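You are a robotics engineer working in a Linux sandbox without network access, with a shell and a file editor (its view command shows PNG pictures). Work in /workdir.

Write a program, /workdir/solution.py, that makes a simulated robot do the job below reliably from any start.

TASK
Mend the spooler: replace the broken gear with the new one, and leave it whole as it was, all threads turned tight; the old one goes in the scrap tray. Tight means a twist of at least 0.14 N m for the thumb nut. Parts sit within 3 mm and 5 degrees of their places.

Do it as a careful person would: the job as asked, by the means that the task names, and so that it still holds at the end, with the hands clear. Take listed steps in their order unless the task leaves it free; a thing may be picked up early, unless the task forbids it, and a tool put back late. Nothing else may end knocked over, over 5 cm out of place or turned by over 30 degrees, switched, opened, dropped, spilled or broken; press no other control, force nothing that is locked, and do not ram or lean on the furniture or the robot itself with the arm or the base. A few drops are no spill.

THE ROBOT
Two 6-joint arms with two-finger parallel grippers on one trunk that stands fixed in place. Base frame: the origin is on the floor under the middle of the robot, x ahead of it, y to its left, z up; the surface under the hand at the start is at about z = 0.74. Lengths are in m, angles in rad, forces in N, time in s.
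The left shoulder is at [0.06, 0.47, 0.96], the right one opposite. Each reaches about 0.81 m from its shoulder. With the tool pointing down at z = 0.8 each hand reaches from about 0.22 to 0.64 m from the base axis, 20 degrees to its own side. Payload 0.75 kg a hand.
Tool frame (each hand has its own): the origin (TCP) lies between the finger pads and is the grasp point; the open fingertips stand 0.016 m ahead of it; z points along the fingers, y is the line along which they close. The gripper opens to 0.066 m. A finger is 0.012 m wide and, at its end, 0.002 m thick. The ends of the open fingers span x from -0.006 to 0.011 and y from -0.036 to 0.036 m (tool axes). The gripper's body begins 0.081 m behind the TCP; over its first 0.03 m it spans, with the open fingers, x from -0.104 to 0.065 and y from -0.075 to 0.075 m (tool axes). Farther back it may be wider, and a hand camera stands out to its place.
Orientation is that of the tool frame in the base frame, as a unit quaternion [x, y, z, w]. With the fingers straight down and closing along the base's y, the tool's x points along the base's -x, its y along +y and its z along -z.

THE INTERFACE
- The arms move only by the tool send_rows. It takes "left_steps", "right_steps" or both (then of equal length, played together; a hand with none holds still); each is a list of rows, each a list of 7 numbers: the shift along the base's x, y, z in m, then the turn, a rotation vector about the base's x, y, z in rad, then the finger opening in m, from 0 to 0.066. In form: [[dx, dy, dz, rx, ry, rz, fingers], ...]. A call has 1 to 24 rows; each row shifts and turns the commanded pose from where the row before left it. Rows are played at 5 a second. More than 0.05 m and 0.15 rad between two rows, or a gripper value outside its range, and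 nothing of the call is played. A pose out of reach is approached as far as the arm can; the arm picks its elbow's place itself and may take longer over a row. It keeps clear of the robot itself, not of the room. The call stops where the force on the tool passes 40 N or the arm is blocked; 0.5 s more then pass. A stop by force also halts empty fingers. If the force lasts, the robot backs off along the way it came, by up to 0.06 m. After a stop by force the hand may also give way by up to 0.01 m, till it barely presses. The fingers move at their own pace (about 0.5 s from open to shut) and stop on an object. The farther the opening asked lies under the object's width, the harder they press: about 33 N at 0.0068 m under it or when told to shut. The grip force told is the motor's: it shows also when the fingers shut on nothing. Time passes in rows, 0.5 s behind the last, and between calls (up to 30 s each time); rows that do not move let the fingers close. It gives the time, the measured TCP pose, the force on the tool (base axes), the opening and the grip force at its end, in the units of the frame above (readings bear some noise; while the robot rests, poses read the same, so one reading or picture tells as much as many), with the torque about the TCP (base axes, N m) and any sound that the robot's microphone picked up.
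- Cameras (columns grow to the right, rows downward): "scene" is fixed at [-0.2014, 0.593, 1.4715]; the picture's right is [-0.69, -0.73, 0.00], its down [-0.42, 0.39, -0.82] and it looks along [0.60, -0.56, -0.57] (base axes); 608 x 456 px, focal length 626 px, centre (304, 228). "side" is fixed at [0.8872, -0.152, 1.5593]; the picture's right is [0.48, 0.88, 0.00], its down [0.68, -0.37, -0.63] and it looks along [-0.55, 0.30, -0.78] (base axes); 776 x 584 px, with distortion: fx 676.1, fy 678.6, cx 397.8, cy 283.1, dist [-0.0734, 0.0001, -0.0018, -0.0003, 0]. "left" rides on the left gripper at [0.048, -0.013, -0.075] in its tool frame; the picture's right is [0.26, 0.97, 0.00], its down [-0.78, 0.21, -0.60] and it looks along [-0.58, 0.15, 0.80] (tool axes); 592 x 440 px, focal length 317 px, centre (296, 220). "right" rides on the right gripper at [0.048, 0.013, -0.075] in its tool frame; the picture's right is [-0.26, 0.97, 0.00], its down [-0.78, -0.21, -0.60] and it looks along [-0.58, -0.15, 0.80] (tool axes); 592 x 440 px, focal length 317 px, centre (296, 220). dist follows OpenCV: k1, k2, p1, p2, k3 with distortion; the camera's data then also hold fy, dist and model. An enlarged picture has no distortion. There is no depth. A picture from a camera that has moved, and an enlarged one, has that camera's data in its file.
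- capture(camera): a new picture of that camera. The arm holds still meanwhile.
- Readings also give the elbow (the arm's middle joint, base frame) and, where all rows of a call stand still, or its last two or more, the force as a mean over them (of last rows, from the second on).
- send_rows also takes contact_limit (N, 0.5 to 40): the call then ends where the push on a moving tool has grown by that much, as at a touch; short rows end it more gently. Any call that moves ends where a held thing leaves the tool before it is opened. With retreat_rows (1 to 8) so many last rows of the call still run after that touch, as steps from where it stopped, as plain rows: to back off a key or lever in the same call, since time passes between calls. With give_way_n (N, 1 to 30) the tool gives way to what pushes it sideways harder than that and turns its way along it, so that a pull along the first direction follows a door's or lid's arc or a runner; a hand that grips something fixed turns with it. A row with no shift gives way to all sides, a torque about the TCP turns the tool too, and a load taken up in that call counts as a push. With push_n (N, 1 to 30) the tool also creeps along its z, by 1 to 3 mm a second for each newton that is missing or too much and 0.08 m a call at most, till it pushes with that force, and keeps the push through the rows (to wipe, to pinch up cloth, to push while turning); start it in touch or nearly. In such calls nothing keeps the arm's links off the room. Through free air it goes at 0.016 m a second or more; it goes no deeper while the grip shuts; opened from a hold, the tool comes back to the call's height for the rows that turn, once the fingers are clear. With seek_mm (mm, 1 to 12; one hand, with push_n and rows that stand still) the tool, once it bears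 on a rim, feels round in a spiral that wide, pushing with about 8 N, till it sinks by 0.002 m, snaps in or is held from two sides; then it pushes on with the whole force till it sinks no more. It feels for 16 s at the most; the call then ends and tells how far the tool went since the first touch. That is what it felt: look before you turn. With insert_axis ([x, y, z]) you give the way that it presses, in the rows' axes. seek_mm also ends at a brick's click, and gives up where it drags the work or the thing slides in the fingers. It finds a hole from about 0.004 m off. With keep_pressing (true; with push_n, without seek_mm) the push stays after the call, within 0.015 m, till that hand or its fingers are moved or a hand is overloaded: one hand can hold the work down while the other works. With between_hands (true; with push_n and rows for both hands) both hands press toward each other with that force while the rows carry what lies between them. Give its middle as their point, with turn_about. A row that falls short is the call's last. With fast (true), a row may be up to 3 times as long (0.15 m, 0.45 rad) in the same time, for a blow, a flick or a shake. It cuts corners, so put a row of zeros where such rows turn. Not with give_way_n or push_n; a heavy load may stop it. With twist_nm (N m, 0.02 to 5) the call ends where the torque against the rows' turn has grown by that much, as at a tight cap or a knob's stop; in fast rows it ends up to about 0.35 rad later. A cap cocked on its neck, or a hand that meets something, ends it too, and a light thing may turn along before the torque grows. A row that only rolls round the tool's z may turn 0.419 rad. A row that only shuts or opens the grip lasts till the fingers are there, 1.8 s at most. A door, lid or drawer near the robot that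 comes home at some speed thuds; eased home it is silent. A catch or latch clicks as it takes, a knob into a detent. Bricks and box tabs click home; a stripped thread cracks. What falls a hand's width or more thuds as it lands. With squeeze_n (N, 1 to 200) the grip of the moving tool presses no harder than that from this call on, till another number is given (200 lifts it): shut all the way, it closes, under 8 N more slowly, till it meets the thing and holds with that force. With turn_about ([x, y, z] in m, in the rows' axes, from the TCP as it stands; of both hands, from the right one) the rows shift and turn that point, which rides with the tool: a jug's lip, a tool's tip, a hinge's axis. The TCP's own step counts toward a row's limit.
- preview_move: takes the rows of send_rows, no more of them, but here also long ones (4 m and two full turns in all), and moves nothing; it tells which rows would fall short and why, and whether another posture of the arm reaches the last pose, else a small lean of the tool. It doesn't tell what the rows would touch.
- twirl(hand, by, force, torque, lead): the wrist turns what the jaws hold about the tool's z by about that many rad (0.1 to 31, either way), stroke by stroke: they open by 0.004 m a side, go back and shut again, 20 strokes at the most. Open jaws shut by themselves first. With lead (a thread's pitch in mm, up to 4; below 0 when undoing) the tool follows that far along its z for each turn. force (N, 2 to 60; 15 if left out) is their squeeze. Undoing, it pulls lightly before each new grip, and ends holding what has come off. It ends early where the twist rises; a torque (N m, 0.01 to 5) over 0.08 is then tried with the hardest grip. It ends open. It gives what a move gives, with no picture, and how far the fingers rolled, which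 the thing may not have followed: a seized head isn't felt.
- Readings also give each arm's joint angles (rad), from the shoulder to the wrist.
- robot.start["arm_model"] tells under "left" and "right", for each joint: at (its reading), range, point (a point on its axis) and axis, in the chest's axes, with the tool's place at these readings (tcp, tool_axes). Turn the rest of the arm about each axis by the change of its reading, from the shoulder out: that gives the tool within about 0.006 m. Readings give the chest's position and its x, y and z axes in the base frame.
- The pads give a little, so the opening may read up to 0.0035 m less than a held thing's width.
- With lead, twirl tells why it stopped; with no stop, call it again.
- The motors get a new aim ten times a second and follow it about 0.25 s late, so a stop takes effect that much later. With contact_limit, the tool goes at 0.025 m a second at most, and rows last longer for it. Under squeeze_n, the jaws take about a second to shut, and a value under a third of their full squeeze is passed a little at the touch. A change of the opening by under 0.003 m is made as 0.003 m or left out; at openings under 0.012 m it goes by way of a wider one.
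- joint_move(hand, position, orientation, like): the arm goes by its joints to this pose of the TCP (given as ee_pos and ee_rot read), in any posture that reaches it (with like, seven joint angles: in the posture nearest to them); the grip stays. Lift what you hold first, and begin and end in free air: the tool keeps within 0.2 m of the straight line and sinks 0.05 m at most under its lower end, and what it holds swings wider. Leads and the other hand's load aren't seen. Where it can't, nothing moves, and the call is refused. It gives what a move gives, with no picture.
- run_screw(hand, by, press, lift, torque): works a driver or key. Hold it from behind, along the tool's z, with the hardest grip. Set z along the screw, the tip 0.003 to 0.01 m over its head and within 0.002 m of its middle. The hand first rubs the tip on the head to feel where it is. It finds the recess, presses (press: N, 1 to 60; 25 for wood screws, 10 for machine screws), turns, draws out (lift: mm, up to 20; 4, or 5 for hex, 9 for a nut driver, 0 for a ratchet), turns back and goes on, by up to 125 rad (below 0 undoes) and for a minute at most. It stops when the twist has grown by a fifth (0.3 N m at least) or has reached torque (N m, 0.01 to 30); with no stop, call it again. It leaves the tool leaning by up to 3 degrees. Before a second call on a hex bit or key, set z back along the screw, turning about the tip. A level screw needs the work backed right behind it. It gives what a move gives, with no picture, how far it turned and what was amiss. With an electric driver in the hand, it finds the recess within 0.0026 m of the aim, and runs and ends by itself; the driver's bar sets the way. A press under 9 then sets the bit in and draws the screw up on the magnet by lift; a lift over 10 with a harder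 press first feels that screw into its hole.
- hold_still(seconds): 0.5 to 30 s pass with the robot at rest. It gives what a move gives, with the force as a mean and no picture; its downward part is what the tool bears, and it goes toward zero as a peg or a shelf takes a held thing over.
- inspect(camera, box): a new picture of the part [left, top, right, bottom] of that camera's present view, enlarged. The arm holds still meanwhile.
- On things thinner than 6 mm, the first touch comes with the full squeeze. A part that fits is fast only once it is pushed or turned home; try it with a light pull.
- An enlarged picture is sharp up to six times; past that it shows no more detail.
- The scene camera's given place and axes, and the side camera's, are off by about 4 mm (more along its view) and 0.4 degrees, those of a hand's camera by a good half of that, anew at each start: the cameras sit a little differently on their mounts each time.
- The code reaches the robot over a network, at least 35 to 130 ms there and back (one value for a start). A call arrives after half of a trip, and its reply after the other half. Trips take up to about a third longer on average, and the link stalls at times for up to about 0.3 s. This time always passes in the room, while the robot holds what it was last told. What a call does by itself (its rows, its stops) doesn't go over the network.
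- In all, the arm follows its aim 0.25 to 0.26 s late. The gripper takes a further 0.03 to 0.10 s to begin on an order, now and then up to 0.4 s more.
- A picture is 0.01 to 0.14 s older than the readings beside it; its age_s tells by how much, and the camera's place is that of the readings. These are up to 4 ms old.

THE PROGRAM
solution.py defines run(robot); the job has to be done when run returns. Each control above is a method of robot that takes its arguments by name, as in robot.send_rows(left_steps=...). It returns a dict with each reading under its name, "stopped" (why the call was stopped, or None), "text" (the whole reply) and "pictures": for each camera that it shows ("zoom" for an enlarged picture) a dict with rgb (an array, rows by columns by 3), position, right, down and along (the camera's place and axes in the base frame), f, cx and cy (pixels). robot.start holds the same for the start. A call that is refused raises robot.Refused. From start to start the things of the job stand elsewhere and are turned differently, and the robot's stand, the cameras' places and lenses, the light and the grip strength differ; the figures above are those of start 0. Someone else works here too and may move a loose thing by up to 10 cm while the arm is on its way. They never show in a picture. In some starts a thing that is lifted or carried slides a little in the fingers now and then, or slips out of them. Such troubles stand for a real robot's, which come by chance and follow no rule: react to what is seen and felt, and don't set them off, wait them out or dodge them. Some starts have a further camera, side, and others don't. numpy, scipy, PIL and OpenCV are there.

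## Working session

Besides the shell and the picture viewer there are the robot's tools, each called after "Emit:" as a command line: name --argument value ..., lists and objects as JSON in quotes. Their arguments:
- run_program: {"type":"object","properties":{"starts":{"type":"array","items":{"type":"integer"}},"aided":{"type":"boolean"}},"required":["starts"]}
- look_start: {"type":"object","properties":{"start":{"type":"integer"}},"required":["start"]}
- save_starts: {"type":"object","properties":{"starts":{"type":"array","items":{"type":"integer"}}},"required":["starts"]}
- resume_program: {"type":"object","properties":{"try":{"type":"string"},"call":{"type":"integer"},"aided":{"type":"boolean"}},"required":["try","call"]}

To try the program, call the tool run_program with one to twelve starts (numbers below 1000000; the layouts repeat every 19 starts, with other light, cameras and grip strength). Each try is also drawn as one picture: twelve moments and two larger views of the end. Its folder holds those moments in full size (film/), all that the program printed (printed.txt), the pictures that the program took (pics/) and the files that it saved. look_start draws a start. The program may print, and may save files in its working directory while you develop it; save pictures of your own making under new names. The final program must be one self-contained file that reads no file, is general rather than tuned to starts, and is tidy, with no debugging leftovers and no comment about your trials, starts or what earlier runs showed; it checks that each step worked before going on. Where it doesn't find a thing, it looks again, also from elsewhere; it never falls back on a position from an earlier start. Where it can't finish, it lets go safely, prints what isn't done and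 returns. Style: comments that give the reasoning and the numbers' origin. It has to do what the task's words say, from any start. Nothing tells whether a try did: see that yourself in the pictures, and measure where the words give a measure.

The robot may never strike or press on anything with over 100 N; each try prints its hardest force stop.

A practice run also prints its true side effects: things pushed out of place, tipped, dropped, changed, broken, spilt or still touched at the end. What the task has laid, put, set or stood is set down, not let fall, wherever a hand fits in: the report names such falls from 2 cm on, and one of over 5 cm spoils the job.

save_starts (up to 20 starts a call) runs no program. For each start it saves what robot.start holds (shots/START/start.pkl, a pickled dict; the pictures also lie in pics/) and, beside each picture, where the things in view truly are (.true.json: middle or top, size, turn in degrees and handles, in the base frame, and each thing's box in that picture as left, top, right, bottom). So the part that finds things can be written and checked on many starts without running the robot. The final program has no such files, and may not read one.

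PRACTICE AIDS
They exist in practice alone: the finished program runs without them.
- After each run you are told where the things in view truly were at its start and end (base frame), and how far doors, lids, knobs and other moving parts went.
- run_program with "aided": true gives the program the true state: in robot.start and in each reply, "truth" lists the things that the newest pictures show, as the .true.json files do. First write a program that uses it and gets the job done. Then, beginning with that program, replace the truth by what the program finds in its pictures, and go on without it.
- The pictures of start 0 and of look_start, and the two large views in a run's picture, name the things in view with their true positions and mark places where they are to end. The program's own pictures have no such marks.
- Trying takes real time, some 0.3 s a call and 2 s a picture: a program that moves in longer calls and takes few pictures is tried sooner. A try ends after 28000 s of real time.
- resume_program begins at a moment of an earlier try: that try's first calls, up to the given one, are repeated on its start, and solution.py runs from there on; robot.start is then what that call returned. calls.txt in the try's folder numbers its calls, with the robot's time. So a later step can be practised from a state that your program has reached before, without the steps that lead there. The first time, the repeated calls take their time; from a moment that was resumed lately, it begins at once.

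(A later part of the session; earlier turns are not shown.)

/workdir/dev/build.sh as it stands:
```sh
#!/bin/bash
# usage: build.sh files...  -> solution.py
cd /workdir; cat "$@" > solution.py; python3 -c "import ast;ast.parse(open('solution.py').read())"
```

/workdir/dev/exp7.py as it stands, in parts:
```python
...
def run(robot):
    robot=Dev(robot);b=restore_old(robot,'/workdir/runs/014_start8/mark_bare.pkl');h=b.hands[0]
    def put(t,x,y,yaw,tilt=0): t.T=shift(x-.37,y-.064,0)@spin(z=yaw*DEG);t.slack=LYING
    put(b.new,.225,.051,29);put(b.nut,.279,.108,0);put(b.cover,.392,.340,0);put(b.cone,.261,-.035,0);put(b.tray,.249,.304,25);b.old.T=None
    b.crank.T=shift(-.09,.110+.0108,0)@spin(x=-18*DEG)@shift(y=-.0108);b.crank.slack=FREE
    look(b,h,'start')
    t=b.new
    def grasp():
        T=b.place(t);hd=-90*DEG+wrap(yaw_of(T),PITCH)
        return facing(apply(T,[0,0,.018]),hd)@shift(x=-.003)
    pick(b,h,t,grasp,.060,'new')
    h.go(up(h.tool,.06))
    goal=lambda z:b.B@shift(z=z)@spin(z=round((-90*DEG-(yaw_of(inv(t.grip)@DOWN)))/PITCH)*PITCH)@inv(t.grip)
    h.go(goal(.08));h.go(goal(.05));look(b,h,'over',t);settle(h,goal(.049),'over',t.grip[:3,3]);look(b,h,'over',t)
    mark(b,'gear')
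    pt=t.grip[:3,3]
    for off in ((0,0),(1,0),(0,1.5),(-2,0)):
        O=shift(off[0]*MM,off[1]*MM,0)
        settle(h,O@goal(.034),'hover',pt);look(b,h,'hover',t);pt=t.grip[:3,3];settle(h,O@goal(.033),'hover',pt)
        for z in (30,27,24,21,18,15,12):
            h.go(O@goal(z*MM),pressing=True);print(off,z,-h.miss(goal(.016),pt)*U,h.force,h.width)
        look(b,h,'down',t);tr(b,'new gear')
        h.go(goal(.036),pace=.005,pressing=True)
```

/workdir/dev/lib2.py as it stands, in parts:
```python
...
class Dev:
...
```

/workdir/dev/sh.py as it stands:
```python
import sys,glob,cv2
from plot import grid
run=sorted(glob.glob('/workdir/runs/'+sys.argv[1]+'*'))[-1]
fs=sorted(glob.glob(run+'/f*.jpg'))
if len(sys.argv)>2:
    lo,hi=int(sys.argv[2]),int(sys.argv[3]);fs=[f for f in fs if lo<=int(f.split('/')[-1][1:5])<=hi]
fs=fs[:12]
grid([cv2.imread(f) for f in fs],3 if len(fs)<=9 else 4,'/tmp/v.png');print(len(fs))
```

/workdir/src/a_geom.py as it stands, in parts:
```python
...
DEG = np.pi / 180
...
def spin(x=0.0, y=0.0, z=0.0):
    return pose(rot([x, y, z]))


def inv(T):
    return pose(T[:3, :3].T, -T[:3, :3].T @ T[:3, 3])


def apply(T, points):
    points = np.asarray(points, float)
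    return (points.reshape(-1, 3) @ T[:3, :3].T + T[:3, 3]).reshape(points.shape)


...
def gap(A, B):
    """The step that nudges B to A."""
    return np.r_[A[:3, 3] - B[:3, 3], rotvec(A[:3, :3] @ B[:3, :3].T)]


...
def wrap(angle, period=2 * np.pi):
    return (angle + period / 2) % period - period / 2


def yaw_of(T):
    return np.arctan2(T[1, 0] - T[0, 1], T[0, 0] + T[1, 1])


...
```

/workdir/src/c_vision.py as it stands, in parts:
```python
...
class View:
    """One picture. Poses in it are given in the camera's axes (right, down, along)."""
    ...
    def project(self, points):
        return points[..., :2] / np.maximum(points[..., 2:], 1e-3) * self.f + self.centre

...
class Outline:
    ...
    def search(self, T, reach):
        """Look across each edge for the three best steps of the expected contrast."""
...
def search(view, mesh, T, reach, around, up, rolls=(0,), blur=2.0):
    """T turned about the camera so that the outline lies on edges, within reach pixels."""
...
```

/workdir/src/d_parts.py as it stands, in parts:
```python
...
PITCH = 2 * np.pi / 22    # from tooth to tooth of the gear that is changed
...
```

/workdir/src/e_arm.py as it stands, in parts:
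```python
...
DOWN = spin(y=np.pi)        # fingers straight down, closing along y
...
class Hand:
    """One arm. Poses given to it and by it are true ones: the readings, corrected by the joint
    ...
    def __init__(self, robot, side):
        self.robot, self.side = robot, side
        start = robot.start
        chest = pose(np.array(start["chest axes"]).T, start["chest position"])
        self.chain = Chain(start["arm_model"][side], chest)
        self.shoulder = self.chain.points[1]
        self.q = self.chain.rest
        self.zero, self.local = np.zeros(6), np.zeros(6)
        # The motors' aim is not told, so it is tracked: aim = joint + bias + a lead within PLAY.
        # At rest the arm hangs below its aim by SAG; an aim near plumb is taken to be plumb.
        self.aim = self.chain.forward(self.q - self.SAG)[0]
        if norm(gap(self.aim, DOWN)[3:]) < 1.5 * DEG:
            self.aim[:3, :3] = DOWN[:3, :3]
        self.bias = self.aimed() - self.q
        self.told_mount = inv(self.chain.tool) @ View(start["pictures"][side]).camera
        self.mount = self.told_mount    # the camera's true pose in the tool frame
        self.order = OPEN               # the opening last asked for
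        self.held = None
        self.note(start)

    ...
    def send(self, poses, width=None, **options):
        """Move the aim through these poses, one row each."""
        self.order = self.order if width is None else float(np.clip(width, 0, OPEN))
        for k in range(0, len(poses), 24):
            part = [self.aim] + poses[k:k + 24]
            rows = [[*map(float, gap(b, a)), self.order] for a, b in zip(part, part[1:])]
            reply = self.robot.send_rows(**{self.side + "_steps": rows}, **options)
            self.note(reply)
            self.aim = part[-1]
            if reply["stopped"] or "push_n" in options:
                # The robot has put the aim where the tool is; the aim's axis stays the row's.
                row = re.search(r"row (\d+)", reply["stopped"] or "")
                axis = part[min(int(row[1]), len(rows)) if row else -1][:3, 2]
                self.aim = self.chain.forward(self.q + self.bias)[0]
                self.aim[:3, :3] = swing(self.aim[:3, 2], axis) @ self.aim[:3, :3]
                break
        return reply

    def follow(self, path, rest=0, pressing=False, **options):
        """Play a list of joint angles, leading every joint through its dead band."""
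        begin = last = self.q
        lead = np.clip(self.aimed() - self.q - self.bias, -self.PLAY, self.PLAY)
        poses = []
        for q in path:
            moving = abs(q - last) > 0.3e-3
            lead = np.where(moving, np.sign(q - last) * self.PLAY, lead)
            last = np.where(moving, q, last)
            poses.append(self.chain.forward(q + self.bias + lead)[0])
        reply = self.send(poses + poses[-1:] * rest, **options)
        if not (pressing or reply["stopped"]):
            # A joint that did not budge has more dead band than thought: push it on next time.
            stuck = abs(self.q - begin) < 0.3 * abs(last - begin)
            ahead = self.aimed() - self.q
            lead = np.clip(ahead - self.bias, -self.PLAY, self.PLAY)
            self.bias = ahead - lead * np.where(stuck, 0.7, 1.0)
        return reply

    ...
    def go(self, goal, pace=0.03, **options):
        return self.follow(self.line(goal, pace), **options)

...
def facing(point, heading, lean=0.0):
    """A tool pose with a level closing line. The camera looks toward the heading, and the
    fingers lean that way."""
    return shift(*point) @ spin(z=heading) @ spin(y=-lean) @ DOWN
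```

```bash
cd /workdir; cat runs/018_start8/printed.txt | cut -c1-900
```

```text
{'stopped': None, 'text': "left hand would fall short: row 2 (row 2: the arm would meet the robot's body; short by 0.08 m and 0.0 rad; no clear posture reaches the last pose from here; it does with the tool turned by [0.0, 0.524, 0.0] rad about the base axes)", 'left hand would fall short': "row 2 (row 2: the arm would meet the robot's body; short by 0.08 m and 0.0 rad; no clear posture reaches the last pose from here; it does with the tool turned by [0.0, 0.524, 0.0] rad about the base axes)", 'truth': [{'name': 'crank gear', 'centre': [0.37, 0.122, 0.773], 'size': [0.071, 0.071, 0.034], 'yaw': -89.0, 'tilt': 0, 'foot_top_z': [0.756, 0.79]}, {'name': 'spindle gear', 'centre': [0.37, 0.026, 0.773], 'size': [0.031, 0.031, 0.034], 'yaw': -90.0, 'tilt': 0, 'foot_top_z': [0.756, 0.79]}, {'name': 'new gear', 'centre': [0.225, 0.051, 0.746], 'size': [0.043, 0.043, 0.012], 'yaw': -61.0, 'tilt':
every row is in reach
left hand would fall short: row 1 (row 1: the arm is stretched; short by 0.132 m and 0.349 rad; no clear posture reaches the last pose from here)
-90 0 0.19 left hand would fall short: row 2 (row 2: the arm would meet the robot's body; short by 0.097 m and 0.0 rad; no clear posture reaches the last pose from here)
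-90 0 0.21 left hand would fall short: row 2 (row 2: the arm would meet the robot's body; short by 0.097 m and 0.0 rad; no clear posture reaches the last pose from here)
-90 0 0.23 left hand would fall short: row 2 (row 2: the arm would meet the robot's body; short by 0.067 m and 0.0 rad; no clear posture reaches the last pose from here; it does with the tool turned by [0.0, 0.2
-90 0 0.25 left hand would fall short: row 2 (row 2: the arm would meet the robot's body; short by 0.009 m and 0.0 rad; no clear posture reaches the last pose from here; it does with the tool turned by [0.0, 0.2
-90 0 0.27 every row is in reach
-60 0 0.19 left hand would fall short: row 2 (row 2: the arm would meet the robot's body; short by 0.097 m and 0.0 rad; no clear posture reaches the last pose from here)
-60 0 0.21 left hand would fall short: row 2 (row 2: the arm would meet the robot's body; short by 0.099 m and 0.0 rad; no clear posture reaches the last pose from here)
-60 0 0.23 left hand would fall short: row 2 (row 2: the arm would meet the robot's body; short by 0.07 m and 0.0 rad; no clear posture reaches the last pose from here; it does with the tool turned by [-0.262, 0
-60 0 0.25 left hand would fall short: row 2 (row 2: the arm would meet the robot's body; short by 0.009 m and 0.0 rad; no clear posture reaches the last pose from here; it does with the tool turned by [-0.122, 
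-60 0 0.27 every row is in reach
-30 0 0.19 left hand would fall short: row 2 (row 2: the arm would meet the robot's body; short by 0.097 m and 0.0 rad; no clear posture reaches the last pose from here)
-30 0 0.21 left hand would fall short: row 2 (row 2: the arm would meet the robot's body; short by 0.091 m and 0.0 rad; no clear posture reaches the last pose from here; it does with the tool turned by [-0.14, 0
-30 0 0.23 left hand would fall short: row 2 (row 2: the arm would meet the robot's body; short by 0.042 m and 0.0 rad; no clear posture reaches the last pose from here; it does with the tool turned by [-0.07, 0
-30 0 0.25 every row is in reach
-30 0 0.27 every row is in reach
0 0 0.19 left hand would fall short: row 2 (row 2: the arm would meet the robot's body; short by 0.097 m and 0.0 rad; no clear posture reaches the last pose from here; it does with the tool turned by [0.0, 0.5
0 0 0.21 left hand would fall short: row 2 (row 2: the arm would meet the robot's body; short by 0.035 m and 0.0 rad; no clear posture reaches the last pose from here; it does with the tool turned by [0.0, 0.2
0 0 0.23 left hand would fall short: row 2 (row 2: the arm would meet the robot's body; short by 0.012 m and 0.0 rad; no clear posture reaches the last pose from here; it does with the tool turned by [-0.192, 
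0 0 0.25 every row is in reach
0 0 0.27 every row is in reach
-135 0 0.19 left hand would fall short: row 2 (row 2: the arm would meet the robot's body; short by 0.097 m and 0.0 rad; no clear posture reaches the last pose from here)
-135 0 0.21 left hand would fall short: row 2 (row 2: the arm would meet the robot's body; short by 0.091 m and 0.0 rad; no clear posture reaches the last pose from here)
-135 0 0.23 left hand would fall short: row 2 (row 2: the arm would meet the robot's body; short by 0.057 m and 0.0 rad; no clear posture reaches the last pose from here; it does with the tool turned by [0.0, 0.2
-135 0 0.25 every row is in reach
-135 0 0.27 every row is in reach
-180 0 0.19 left hand would fall short: row 2 (row 2: the arm would meet the robot's body; short by 0.078 m and 0.0 rad; no clear posture reaches the last pose from here; it does with the tool turned by [0.0, 0.5
-180 0 0.21 every row is in reach
-180 0 0.23 every row is in reach
-180 0 0.25 every row is in reach
-180 0 0.27 every row is in reach
-180 20 0.19 left hand would fall short: row 2 (row 2: the arm would meet the robot's body; short by 0.093 m and 0.0 rad; no clear posture reaches the last pose from here; it does with the tool turned by [-0.175, 
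-180 20 0.21 every row is in reach
-180 20 0.23 every row is in reach
-180 20 0.25 every row is in reach
-180 20 0.27 every row is in reach
-180 10 0.19 left hand would fall short: row 2 (row 2: the arm would meet the robot's body; short by 0.077 m and 0.0 rad; no clear posture reaches the last pose from here; it does with the tool turned by [0.0, 0.2
-180 10 0.21 every row is in reach
-180 10 0.23 every row is in reach
-180 10 0.25 every row is in reach
-180 10 0.27 every row is in reach
time_s: 309.5
left_ee_pos: [0.2225, 0.0465, 0.8261]
left_ee_rot: [0.683, 0.73, -0.029, 0.003]
left_ft_force: [0.1, -0.5, 1.5]
left_wrist_torque: [0.11, 0.0, 0.01]
left_grip_width: 0.0655
left_grasp_force: 0.1
left_joint angles: [1.183, 0.511, 0.0, 1.651, 0.061, 0.953, -0.358]
left_elbow: [0.1349, 0.286, 1.193]
left hand out of reach, approached as far as the arm can: row 4 (row 4: the arm would meet the robot's body; short by 0.028 m and 0.0 rad)
right_ee_pos: [0.2797, -0.4496, 1.0025]
right_ee_rot: [0.0, 1.0, 0.0, 0.004]
right_ft_force: [0.1, 0.2, 0.2]
right_wrist_torque: [-0.02, -0.02, 0.04]
right_grip_width: 0.0659
right_grasp_force: 0.1
right_joint angles: [0.094, -0.449, 0.0, 2.199, -0.002, 1.382, 0.094]
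right_elbow: [-0.016, -0.4771, 1.256]
left joints allow a turn about the tool's z of: [2.618, 0.0]
chest position: [-0.0, 0.0, 0.96]
chest axes: [[1.0, 0.0, 0.0], [0.0, 1.0, 0.0], [0.0, 0.0, 1.0]]
[0.23 0.04 0.8 ] [0.22 0.05 0.82]
time_s: 310.3
left_ee_pos: [0.2211, 0.0497, 0.8261]
left_ee_rot: [0.683, 0.73, -0.025, -0.006]
left_ft_force: [1.0, -0.5, -1.0]
left_wrist_torque: [-0.07, -0.05, -0.01]
left_grip_width: 0.0655
left_grasp_force: 0.0
left_joint angles: [1.182, 0.511, 0.0, 1.651, 0.061, 0.97, -0.358]
left_elbow: [0.1349, 0.286, 1.193]
right_ee_pos: [0.2797, -0.4496, 1.0025]
right_ee_rot: [0.0, 1.0, 0.0, 0.004]
right_ft_force: [-0.7, 0.1, -0.7]
right_wrist_torque: [-0.03, 0.01, 0.0]
right_grip_width: 0.0659
right_grasp_force: 0.0
right_joint angles: [0.094, -0.449, 0.0, 2.199, -0.002, 1.382, 0.094]
right_elbow: [-0.016, -0.4771, 1.256]
left joints allow a turn about the tool's z of: [2.618, -3.316]
chest position: [-0.0, 0.0, 0.96]
chest axes: [[1.0, 0.0, 0.0], [0.0, 1.0, 0.0], [0.0, 0.0, 1.0]]
[0.23 0.04 0.81] [0.22 0.05 0.82]
time_s: 311.1
left_ee_pos: [0.2204, 0.0504, 0.8601]
left_ee_rot: [0.684, 0.729, -0.024, -0.013]
left_ft_force: [0.7, -0.7, -2.5]
left_wrist_torque: [-0.04, 0.0, 0.01]
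left_grip_width: 0.0655
left_grasp_force: 0.1
left_joint angles: [1.182, 0.459, 0.0, 1.609, 0.061, 1.079, -0.354]
left_elbow: [0.1309, 0.2981, 1.2031]
right_ee_pos: [0.2797, -0.4496, 1.0025]
right_ee_rot: [0.0, 1.0, 0.0, 0.004]
right_ft_force: [-0.6, 0.1, -0.3]
right_wrist_torque: [-0.04, 0.02, 0.01]
right_grip_width: 0.0659
right_grasp_force: 0.1
right_joint angles: [0.094, -0.449, 0.0, 2.199, -0.002, 1.382, 0.094]
right_elbow: [-0.016, -0.4771, 1.256]
left joints allow a turn about the tool's z of: [2.618, -3.316]
chest position: [-0.0, 0.0, 0.96]
chest axes: [[1.0, 0.0, 0.0], [0.0, 1.0, 0.0], [0.0, 0.0, 1.0]]
[0.23 0.04 0.85] [0.22 0.05 0.86]
```

```bash
cd /workdir; cat > dev/exp8.py <<'E'
def run(robot):
    robot=Dev(robot);h=Hand(robot,'left');o=Hand(robot,'right');o.go(facing([.28,-.45,1.0],0))
    h.go(facing([.33,.15,.95],-60*DEG))
    def prev(w,*Ts):
        part=[h.aim]+list(Ts);r=robot.preview_move(left_steps=[[*map(float,gap(q,p)),w] for p,q in zip(part,part[1:])])['text']
        m=re.search(r'short by ([\d.]+)',r);return float(m[1]) if m else 0.
    for w in (.066,):
      for hd in (0,-45,-90,-135,-180):
        print('w',w,'hd',hd,'min x at z', [round(.10+prev(w,facing([.33,.15,z],hd*DEG),facing([.10,.15,z],hd*DEG)),3) for z in (.745,.758,.77,.78,.79,.80,.82,.84,.86,.88)])
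    for hd,ln in ((0,-20),(0,20),(-180,20),(-180,-20),(-180,40)):
        print('hd',hd,ln,'min x at z', [round(.10+prev(w,facing([.33,.15,z],hd*DEG,ln*DEG),facing([.10,.15,z],hd*DEG,ln*DEG)),3) for z in (.745,.758,.78,.80)])
    print('w .03',[round(.10+prev(.03,facing([.33,.15,z],-90*DEG),facing([.10,.15,z],-90*DEG)),3) for z in (.758,.78,.8)])
    for k,hd in enumerate((0,-90,-180)):
        h.go(facing([.35,.1,.92],hd*DEG),rest=1)
        for cam in ('scene','side'):
            v=View(robot.capture(camera=cam)['pictures'][cam]);c=v.project(apply(inv(v.camera),[.35,.1,1.0]))
            z=View(robot.inspect(camera=cam,box=[int(max(c[0]-120,0)),int(max(c[1]-90,0)),int(c[0]+120),int(c[1]+90)])['pictures']['zoom'])
            im=np.ascontiguousarray(np.uint8(255*(z.rgb[...,::-1]/255.)**.6))
            for zz in (-.081,-.111):
                P=z.project(apply(inv(z.camera)@h.tool,[[-.104,-.075,zz],[.065,-.075,zz],[.065,.075,zz],[-.104,.075,zz]]));cv2.polylines(im,[np.int32(P)],True,(0,255,0))
            cv2.imwrite('f%04d_0.jpg'%robot.n,im)
E
dev/build.sh src/*.py dev/lib2.py dev/exp8.py
```

```text
(no output)
```

Emit:
run_program --starts '[0]' --aided true

```text
start 0: the program ran to its end; ended at 22 s after 90 calls; force stops 0; side effects: none; picture: runs/019_start0/film.png
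truly, at the start (base frame, m): crank gear middle [0.42, 0.122, 0.773], turned -90.0 degrees; spindle gear middle [0.42, 0.026, 0.773], turned -90.0 degrees; new gear middle [0.271, 0.041, 0.746], turned -126.0 degrees; gear cover middle [0.42, 0.082, 0.773], turned -90.0 degrees; thumb nut middle [0.42, 0.064, 0.782], turned -90.0 degrees; spooler crank middle [0.42, 0.145, 0.805], turned -90.0 degrees; winding cone middle [0.42, 0.026, 0.826], turned -90.0 degrees; broken gear middle [0.42, 0.064, 0.762], turned -82.0 degrees; scrap tray top [0.524, 0.312, 0.744], turned -99.0 degrees; scrap tray middle [0.524, 0.312, 0.755], turned -99.0 degrees; leaflet middle [0.599, -0.033, 0.873], turned -81.0 degrees
truly, at the end (base frame, m): crank gear middle [0.42, 0.122, 0.773], turned -90.0 degrees; spindle gear middle [0.42, 0.026, 0.773], turned -90.0 degrees; new gear middle [0.271, 0.041, 0.746], turned -126.0 degrees; gear cover middle [0.42, 0.082, 0.773], turned -90.0 degrees; thumb nut middle [0.42, 0.064, 0.782], turned -90.0 degrees; spooler crank middle [0.42, 0.145, 0.805], turned -90.0 degrees; winding cone middle [0.42, 0.026, 0.826], turned -90.0 degrees; broken gear middle [0.42, 0.064, 0.762], turned -82.0 degrees; scrap tray top [0.524, 0.312, 0.744], turned -99.0 degrees; leaflet middle [0.599, -0.033, 0.873], turned -81.0 degrees; scrap tray middle [0.524, 0.312, 0.755], turned -99.0 degrees
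w 0.066 hd 0 min x at z [0.245, 0.24, 0.208, 0.208, 0.205, 0.199, 0.194, 0.19, 0.1, 0.1]
w 0.066 hd -45 min x at z [0.245, 0.245, 0.244, 0.244, 0.24, 0.234, 0.225, 0.216, 0.1, 0.1]
w 0.066 hd -90 min x at z [0.256, 0.257, 0.242, 0.24, 0.238, 0.237, 0.229, 0.219, 0.1, 0.1]
w 0.066 hd -135 min x at z [0.245, 0.245, 0.24, 0.24, 0.237, 0.233, 0.222, 0.21, 0.1, 0.1]
w 0.066 hd -180 min x at z [0.214, 0.205, 0.205, 0.203, 0.2, 0.196, 0.191, 0.183, 0.1, 0.1]
hd 0 -20 min x at z [0.21, 0.19, 0.194, 0.194]
hd 0 20 min x at z [0.269, 0.269, 0.267, 0.221]
hd -180 20 min x at z [0.189, 0.189, 0.189, 0.189]
hd -180 -20 min x at z [0.326, 0.326, 0.222, 0.216]
hd -180 40 min x at z [0.18, 0.184, 0.193, 0.193]
w .03 [0.257, 0.24, 0.237]
```

```bash
cd /workdir; dev/py dev/sh.py 019
```

```text
6
```

View /tmp/v.png

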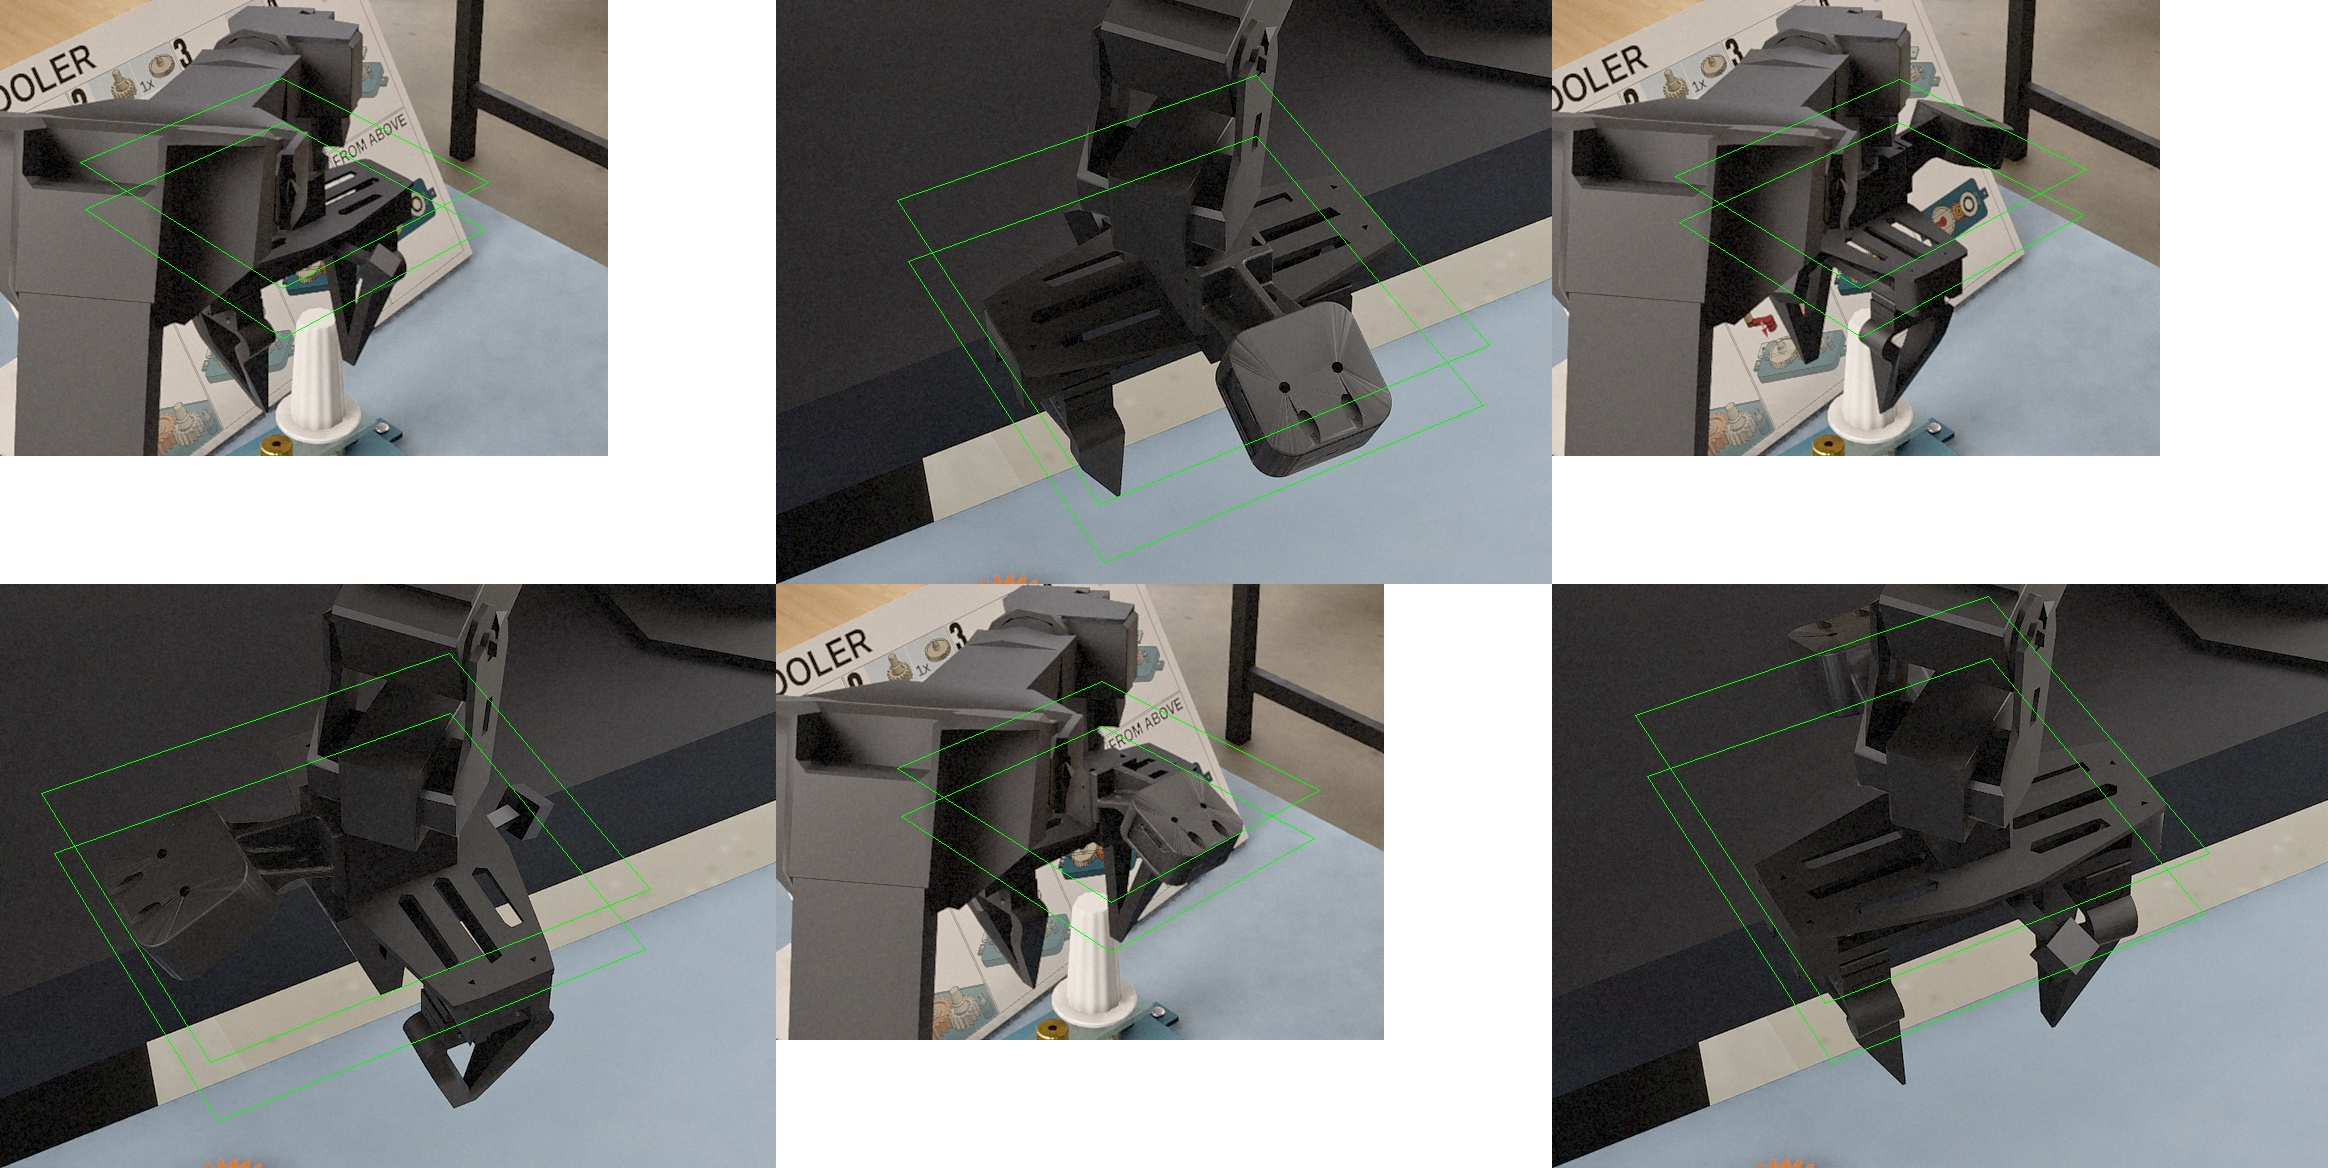

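```bash
cd /workdir; python3 - <<'E'
s=open('/workdir/src/e_arm.py').read()
s=s.replace('''            if reply["stopped"] or "push_n" in options:
''','''            self.short = "out of reach" in reply["text"]
            if reply["stopped"] or self.short or "push_n" in options:
''')
s=s.replace('''        if not (pressing or reply["stopped"]):
''','''        if not (pressing or reply["stopped"] or self.short):
''')
s=s.replace('''            self.bias = ahead - lead * np.where(stuck, 0.7, 1.0)
''','''            self.bias = np.clip(ahead - lead * np.where(stuck, 0.7, 1.0), -0.05, 0.05)
''')
s=s.replace("        self.held = None\n","        self.held, self.short = None, False\n")
open('/workdir/src/e_arm.py','w').write(s)
s=open('/workdir/dev/exp7.py').read()
s=s.replace("hd=-90*DEG+wrap(yaw_of(T),PITCH)","hd=-180*DEG+wrap(yaw_of(T),PITCH)").replace("put(b.new,.225,.051,29)","put(b.new,.225,.051,-61+90+8)")
s=s.replace("spin(z=round((-90*DEG-(yaw_of(inv(t.grip)@DOWN)))/PITCH)*PITCH)","spin(z=round((-90*DEG-(yaw_of(inv(t.grip)@DOWN)))/PITCH)*PITCH)")
open('/workdir/dev/exp7.py','w').write(s)
E
sed -i 's/            if r.get(.stopped.): print/            if "out of reach" in r.get("text",""): print("   [%d] short:"%s.n,re.search("out of reach.*",r["text"])[0][:150])\n&/' dev/lib2.py
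dev/build.sh src/*.py dev/lib2.py dev/exp7.py
```

```text
(no output)
```

Emit:
resume_program --try "014_start8" --call 274 --aided true

```text
start 8: the program ran to its end; ended at 384 s after 106 calls; force stops 0; side effects: sp idler is still touched; picture: runs/020_start8/film.png
truly, at the start (base frame, m): crank gear middle [0.37, 0.122, 0.773], turned -90.0 degrees; spindle gear middle [0.37, 0.026, 0.773], turned -90.0 degrees; new gear middle [0.225, 0.051, 0.746], turned -61.0 degrees; gear cover middle [0.37, 0.082, 0.773], turned -90.0 degrees; thumb nut middle [0.37, 0.064, 0.782], turned -90.0 degrees; spooler crank middle [0.37, 0.145, 0.805], turned -90.0 degrees; winding cone middle [0.37, 0.026, 0.826], turned -90.0 degrees; broken gear middle [0.37, 0.064, 0.762], turned -82.0 degrees; scrap tray top [0.244, 0.302, 0.744], turned -66.0 degrees; leaflet middle [0.589, 0.182, 0.873], turned -92.0 degrees; scrap tray middle [0.244, 0.302, 0.755], turned -66.0 degrees
truly, at the end (base frame, m): crank gear middle [0.37, 0.122, 0.773], turned -89.0 degrees; spindle gear middle [0.37, 0.026, 0.773], turned -90.0 degrees; new gear middle [0.371, 0.064, 0.781], turned 17.0 degrees; gear cover middle [0.392, 0.358, 0.743], turned -90.0 degrees; thumb nut middle [0.279, 0.108, 0.746], turned -70.0 degrees; spooler crank middle [0.28, 0.198, 0.762], turned -91.0 degrees; winding cone middle [0.261, -0.035, 0.788], turned -90.0 degrees; broken gear middle [0.247, 0.302, 0.75], turned -58.0 degrees; scrap tray top [0.249, 0.304, 0.744], turned -65.0 degrees; leaflet middle [0.589, 0.182, 0.873], turned -92.0 degrees; scrap tray middle [0.249, 0.304, 0.755], turned -65.0 degrees
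 0.07  0.05  0.42 -0.02 -0.02 -0.01] | crank 0.61/605 spindle 0.66/505 new 0.55/616
      focus new gear [ 0.92 -0.03 -2.04  0.25  1.17  1.57] sd [0.09 0.06 0.13 0.26 0.26 0.11]
   truth new gear {'centre': [0.372, 0.062, 0.776], 'yaw': 15.0, 'tilt': 1}
settle hover True 2 [-0.05  0.29 -0.43 -0.47 -0.23 -0.17]
[344] look hover plate 0.64/404 [-0.08 -0.17 -0.21  0.02 -0.   -0.  ] | crank 0.60/645 spindle 0.65/482 new 0.52/587
      focus new gear [ 0.16  0.02 -0.37  0.17  0.03  0.36] sd [0.09 0.06 0.14 0.26 0.27 0.11]
settle hover False 8 [ 0.83 -0.54  0.44 -0.06 -0.11  0.28]
(0, 1.5) 30 [ 0.97  0.61 16.86 -0.31 -0.38  0.03] [-0.8 -0.2  0. ] 0.0418
(0, 1.5) 27 [ 0.71  0.82 14.52 -0.4  -0.06  0.26] [-1.6  2.2  2.6] 0.0418
(0, 1.5) 24 [ 1.21  0.27 14.49 -0.54 -0.18  0.26] [-2.4  3.9  6.9] 0.0418
(0, 1.5) 21 [ 1.96 -0.2  14.3  -0.68 -0.36 -0.01] [-3.7  4.8 13.3] 0.0418
(0, 1.5) 18 [ 2.08 -0.32 14.31 -0.67 -0.38 -0.12] [-4.8  6.3 17.9] 0.0418
(0, 1.5) 15 [ 2.15 -0.54 14.19 -0.75 -0.37 -0.09] [-7.   7.3 22.1] 0.0418
(0, 1.5) 12 [ 2.02 -1.28 13.75 -0.71 -0.66  0.4 ] [-7.3  9.2 22.3] 0.0418
[361] look down plate 0.63/370 [-0.01  0.01  0.24  0.01 -0.02  0.  ] | crank 0.62/648 spindle 0.68/502 new 0.55/609
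      focus new gear [ 0.43 -0.07 -0.66  1.    0.67  1.16] sd [0.08 0.06 0.13 0.25 0.26 0.1 ]
   truth new gear {'centre': [0.373, 0.064, 0.776], 'yaw': 16.0, 'tilt': 0}
settle hover True 4 [ 0.27  0.15  0.44 -0.28 -0.15  0.14]
[368] look hover plate 0.63/402 [-0.08  0.15 -0.33  0.01  0.01  0.  ] | crank 0.63/728 spindle 0.66/465 new 0.54/609
      focus new gear [ 0.07  0.03 -0.12  0.04  0.12  0.19] sd [0.09 0.06 0.13 0.25 0.27 0.1 ]
settle hover True 2 [-0.45  0.28 -1.08 -0.4  -0.09  0.35]
(-2, 0) 30 [-1.12  0.04 15.83 -0.03  0.01 -0.07] [-0.1 -1.5  1.5] 0.0418
(-2, 0) 27 [-0.87  0.28 13.22 -0.1  -0.02 -0.05] [ 0.5 -0.2  1.6] 0.0418
(-2, 0) 24 [-1.09  0.2  10.03 -0.02 -0.02  0.04] [ 0.4 -0.9  0.9] 0.0418
(-2, 0) 21 [-1.06 -0.01  6.34 -0.03 -0.03  0.03] [1.4 0.5 1.5] 0.0418
(-2, 0) 18 [-1.26 -0.04  4.42 -0.02 -0.02  0.02] [0.2 0.1 1.2] 0.0418
(-2, 0) 15 [-0.93 -0.31  2.86 -0.05 -0.05  0.02] [0.6 2.3 6. ] 0.0418
(-2, 0) 12 [-0.93 -0.32  2.75 -0.07 -0.07  0.02] [-2.4  3.8 11. ] 0.0418
[379] look down plate 0.66/341 [-0.23 -0.02  0.21 -0.02  0.05  0.04] | crank 0.71/997 spindle 0.68/614 new 0.58/602
      focus new gear [-0.05  0.02  0.02  0.   -0.04  0.04] sd [0.09 0.06 0.13 0.25 0.24 0.09]
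   truth new gear {'centre': [0.37, 0.064, 0.765], 'yaw': 16.0, 'tilt': 0}
```

```bash
cd /workdir; cat runs/020_start8/printed.txt | cut -c1-200; dev/py dev/sh.py 020 285 400
```

```text
[275] look start plate 0.62/468 [ 0.14 -0.2  -0.01  0.19  0.   -0.03] | crank 0.59/382 spindle 0.58/230 cone 0.44/66
[279] look new far plate 0.00/0 [0.19 0.   0.14 0.   0.05 0.04] | new 0.64/827 cone 0.34/148
      focus new gear [-0.62 -1.07 -0.01 -0.14  0.18  0.4 ] sd [0.09 0.06 0.21 0.28 0.28 0.09]
settle new near True 2 [-0.53  0.23  0.55 -0.38  0.04  0.26]
[284] look new near plate 0.00/0 [ 0.07 -0.01  0.03  0.    0.07  0.05] | new 0.52/668 cone 0.34/136
      focus new gear [-0.27  0.16 -0.11 -0.03 -0.03  0.13] sd [0.1  0.06 0.18 0.27 0.27 0.11]
settle new True 2 [ 0.33 -0.79  0.5   0.16 -0.03 -0.02]
grip 0.042 [ 0.4  -1.28  0.57 -0.    0.01  0.04] [-0.45  0.44  6.16]
[291] look new lifted plate 0.00/0 [ 0.    0.06 -0.09  0.    0.04  0.03] | new 0.57/649 cone 0.35/133
      focus new gear [-1.   -1.26 -0.01  0.14 -0.1   0.44] sd [0.09 0.06 0.15 0.28 0.25 0.1 ]
   in hand [ 2.19  0.13 17.42] [ -0.6    0.01 147.67]
[296] look over plate 0.60/450 [-0.09 -0.2   0.84 -0.04 -0.03 -0.07] | crank 0.54/452 spindle 0.64/208 new 0.53/604
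      focus new gear [ 0.32 -0.12 -0.52  0.17  0.15  0.06] sd [0.09 0.06 0.14 0.28 0.29 0.11]
settle over False 8 [ 0.74 -0.28  0.18 -0.16 -0.14  0.02]
[306] look over plate 0.62/485 [ 0.03 -0.03 -0.03 -0.01  0.01 -0.  ] | crank 0.56/514 spindle 0.69/254 new 0.53/602
      focus new gear [-0.01 -0.01 -0.02  0.07 -0.06  0.04] sd [0.09 0.06 0.14 0.28 0.3  0.11]
MARK gear call 306
settle hover True 2 [ 0.01  0.17  0.49  0.01 -0.11 -0.07]
[310] look hover plate 0.65/421 [-0.08  0.01  0.32 -0.03 -0.    0.02] | crank 0.60/623 spindle 0.66/501 new 0.52/596
      focus new gear [ 0.04 -0.02 -0.07  0.04  0.04 -0.02] sd [0.09 0.06 0.14 0.28 0.29 0.11]
settle hover True 2 [-0.02 -0.54  0.54 -0.3  -0.28 -0.1 ]
(0, 0) 30 [ 1.14 -0.8  15.66 -0.11 -0.18 -0.22] [ 0.9 -0.3 -0.4] 0.042
(0, 0) 27 [ 1.25 -1.29 14.45 -0.34 -0.33 -0.29] [-0.1  0.8 11.1] 0.042
(0, 0) 24 [ 1.41 -1.75 14.43 -0.53 -0.34 -0.16] [-1.6  1.9 12. ] 0.042
(0, 0) 21 [ 1.51 -1.87 14.42 -0.58 -0.37 -0.16] [-2.4  2.4 12.8] 0.042
(0, 0) 18 [ 1.44 -1.91 14.51 -0.6  -0.39 -0.17] [-4.3  6.  16.5] 0.042
(0, 0) 15 [ 1.53 -2.   14.42 -0.62 -0.4  -0.17] [-7.3  8.9 21. ] 0.042
(0, 0) 12 [ 1.64 -2.37 14.02 -0.75 -0.52  0.01] [-7.  10.4 23.4] 0.042
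[321] look down plate 0.65/386 [ 0.03 -0.09  0.4  -0.01 -0.01 -0.  ] | crank 0.60/581 spindle 0.65/501 new 0.54/610
      focus new gear [ 0.28 -0.09 -0.34  0.36  1.1   0.43] sd [0.09 0.06 0.14 0.27 0.28 0.11]
   truth new gear {'centre': [0.372, 0.062, 0.776], 'yaw': 16.0, 'tilt': 1}
settle hover True 5 [-0.25 -0.24  1.21 -0.01  0.08  0.39]
[329] look hover plate 0.66/402 [ 0.11  0.13 -0.33  0.    0.01  0.  ] | crank 0.60/612 spindle 0.66/513 new 0.54/608
      focus new gear [ 0.03  0.01 -0.11  0.11 -0.01  0.09] sd [0.09 0.06 0.14 0.27 0.28 0.11]
settle hover True 1 [-0.06 -0.45  0.88  0.01 -0.03  0.34]
(1, 0) 30 [ 1.49 -0.72 14.53  0.02 -0.08  0.16] [-1.7  3.2  1.6] 0.042
(1, 0) 27 [ 1.85 -1.17 14.4  -0.16 -0.01  0.05] [-1.6  2.3 10.2] 0.042
(1, 0) 24 [ 1.85 -1.17 14.39 -0.17 -0.01  0.02] [-3.5  5.  13.6] 0.042
(1, 0) 21 [ 1.98 -1.3  14.3  -0.2  -0.09  0.  ] [-4.7  8.  19.2] 0.042
(1, 0) 18 [ 1.98 -1.54 14.   -0.29 -0.15  0.16] [-7.2  8.9 22.5] 0.042
(1, 0) 15 [ 1.92 -1.84 13.69 -0.39 -0.15  0.26] [-8.9 10.6 25.1] 0.042
(1, 0) 12 [ 1.73 -2.92 12.08 -0.54 -0.28  0.31] [-8.9 11.1 25. ] 0.042
[339] look down plate 0.65/366 [ 0.07  0.05  0.42 -0.02 -0.02 -0.01] | crank 0.61/605 spindle 0.66/505 new 0.55/616
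      focus new gear [ 0.92 -0.03 -2.04  0.25  1.17  1.57] sd [0.09 0.06 0.13 0.26 0.26 0.11]
   truth new gear {'centre': [0.372, 0.062, 0.776], 'yaw': 15.0, 'tilt': 1}
settle hover True 2 [-0.05  0.29 -0.43 -0.47 -0.23 -0.17]
[344] look hover plate 0.64/404 [-0.08 -0.17 -0.21  0.02 -0.   -0.  ] | crank 0.60/645 spindle 0.65/482 new 0.52/587
      focus new gear [ 0.16  0.02 -0.37  0.17  0.03  0.36] sd [0.09 0.06 0.14 0.26 0.27 0.11]
settle hover False 8 [ 0.83 -0.54  0.44 -0.06 -0.11  0.28]
(0, 1.5) 30 [ 0.97  0.61 16.86 -0.31 -0.38  0.03] [-0.8 -0.2  0. ] 0.0418
(0, 1.5) 27 [ 0.71  0.82 14.52 -0.4  -0.06  0.26] [-1.6  2.2  2.6] 0.0418
(0, 1.5) 24 [ 1.21  0.27 14.49 -0.54 -0.18  0.26] [-2.4  3.9  6.9] 0.0418
(0, 1.5) 21 [ 1.96 -0.2  14.3  -0.68 -0.36 -0.01] [-3.7  4.8 13.3] 0.0418
(0, 1.5) 18 [ 2.08 -0.32 14.31 -0.67 -0.38 -0.12] [-4.8  6.3 17.9] 0.0418
(0, 1.5) 15 [ 2.15 -0.54 14.19 -0.75 -0.37 -0.09] [-7.   7.3 22.1] 0.0418
(0, 1.5) 12 [ 2.02 -1.28 13.75 -0.71 -0.66  0.4 ] [-7.3  9.2 22.3] 0.0418
[361] look down plate 0.63/370 [-0.01  0.01  0.24  0.01 -0.02  0.  ] | crank 0.62/648 spindle 0.68/502 new 0.55/609
      focus new gear [ 0.43 -0.07 -0.66  1.    0.67  1.16] sd [0.08 0.06 0.13 0.25 0.26 0.1 ]
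   truth new gear {'centre': [0.373, 0.064, 0.776], 'yaw': 16.0, 'tilt': 0}
settle hover True 4 [ 0.27  0.15  0.44 -0.28 -0.15  0.14]
[368] look hover plate 0.63/402 [-0.08  0.15 -0.33  0.01  0.01  0.  ] | crank 0.63/728 spindle 0.66/465 new 0.54/609
      focus new gear [ 0.07  0.03 -0.12  0.04  0.12  0.19] sd [0.09 0.06 0.13 0.25 0.27 0.1 ]
settle hover True 2 [-0.45  0.28 -1.08 -0.4  -0.09  0.35]
(-2, 0) 30 [-1.12  0.04 15.83 -0.03  0.01 -0.07] [-0.1 -1.5  1.5] 0.0418
(-2, 0) 27 [-0.87  0.28 13.22 -0.1  -0.02 -0.05] [ 0.5 -0.2  1.6] 0.0418
(-2, 0) 24 [-1.09  0.2  10.03 -0.02 -0.02  0.04] [ 0.4 -0.9  0.9] 0.0418
(-2, 0) 21 [-1.06 -0.01  6.34 -0.03 -0.03  0.03] [1.4 0.5 1.5] 0.0418
(-2, 0) 18 [-1.26 -0.04  4.42 -0.02 -0.02  0.02] [0.2 0.1 1.2] 0.0418
(-2, 0) 15 [-0.93 -0.31  2.86 -0.05 -0.05  0.02] [0.6 2.3 6. ] 0.0418
(-2, 0) 12 [-0.93 -0.32  2.75 -0.07 -0.07  0.02] [-2.4  3.8 11. ] 0.0418
[379] look down plate 0.66/341 [-0.23 -0.02  0.21 -0.02  0.05  0.04] | crank 0.71/997 spindle 0.68/614 new 0.58/602
      focus new gear [-0.05  0.02  0.02  0.   -0.04  0.04] sd [0.09 0.06 0.13 0.25 0.24 0.09]
   truth new gear {'centre': [0.37, 0.064, 0.765], 'yaw': 16.0, 'tilt': 0}
12
```

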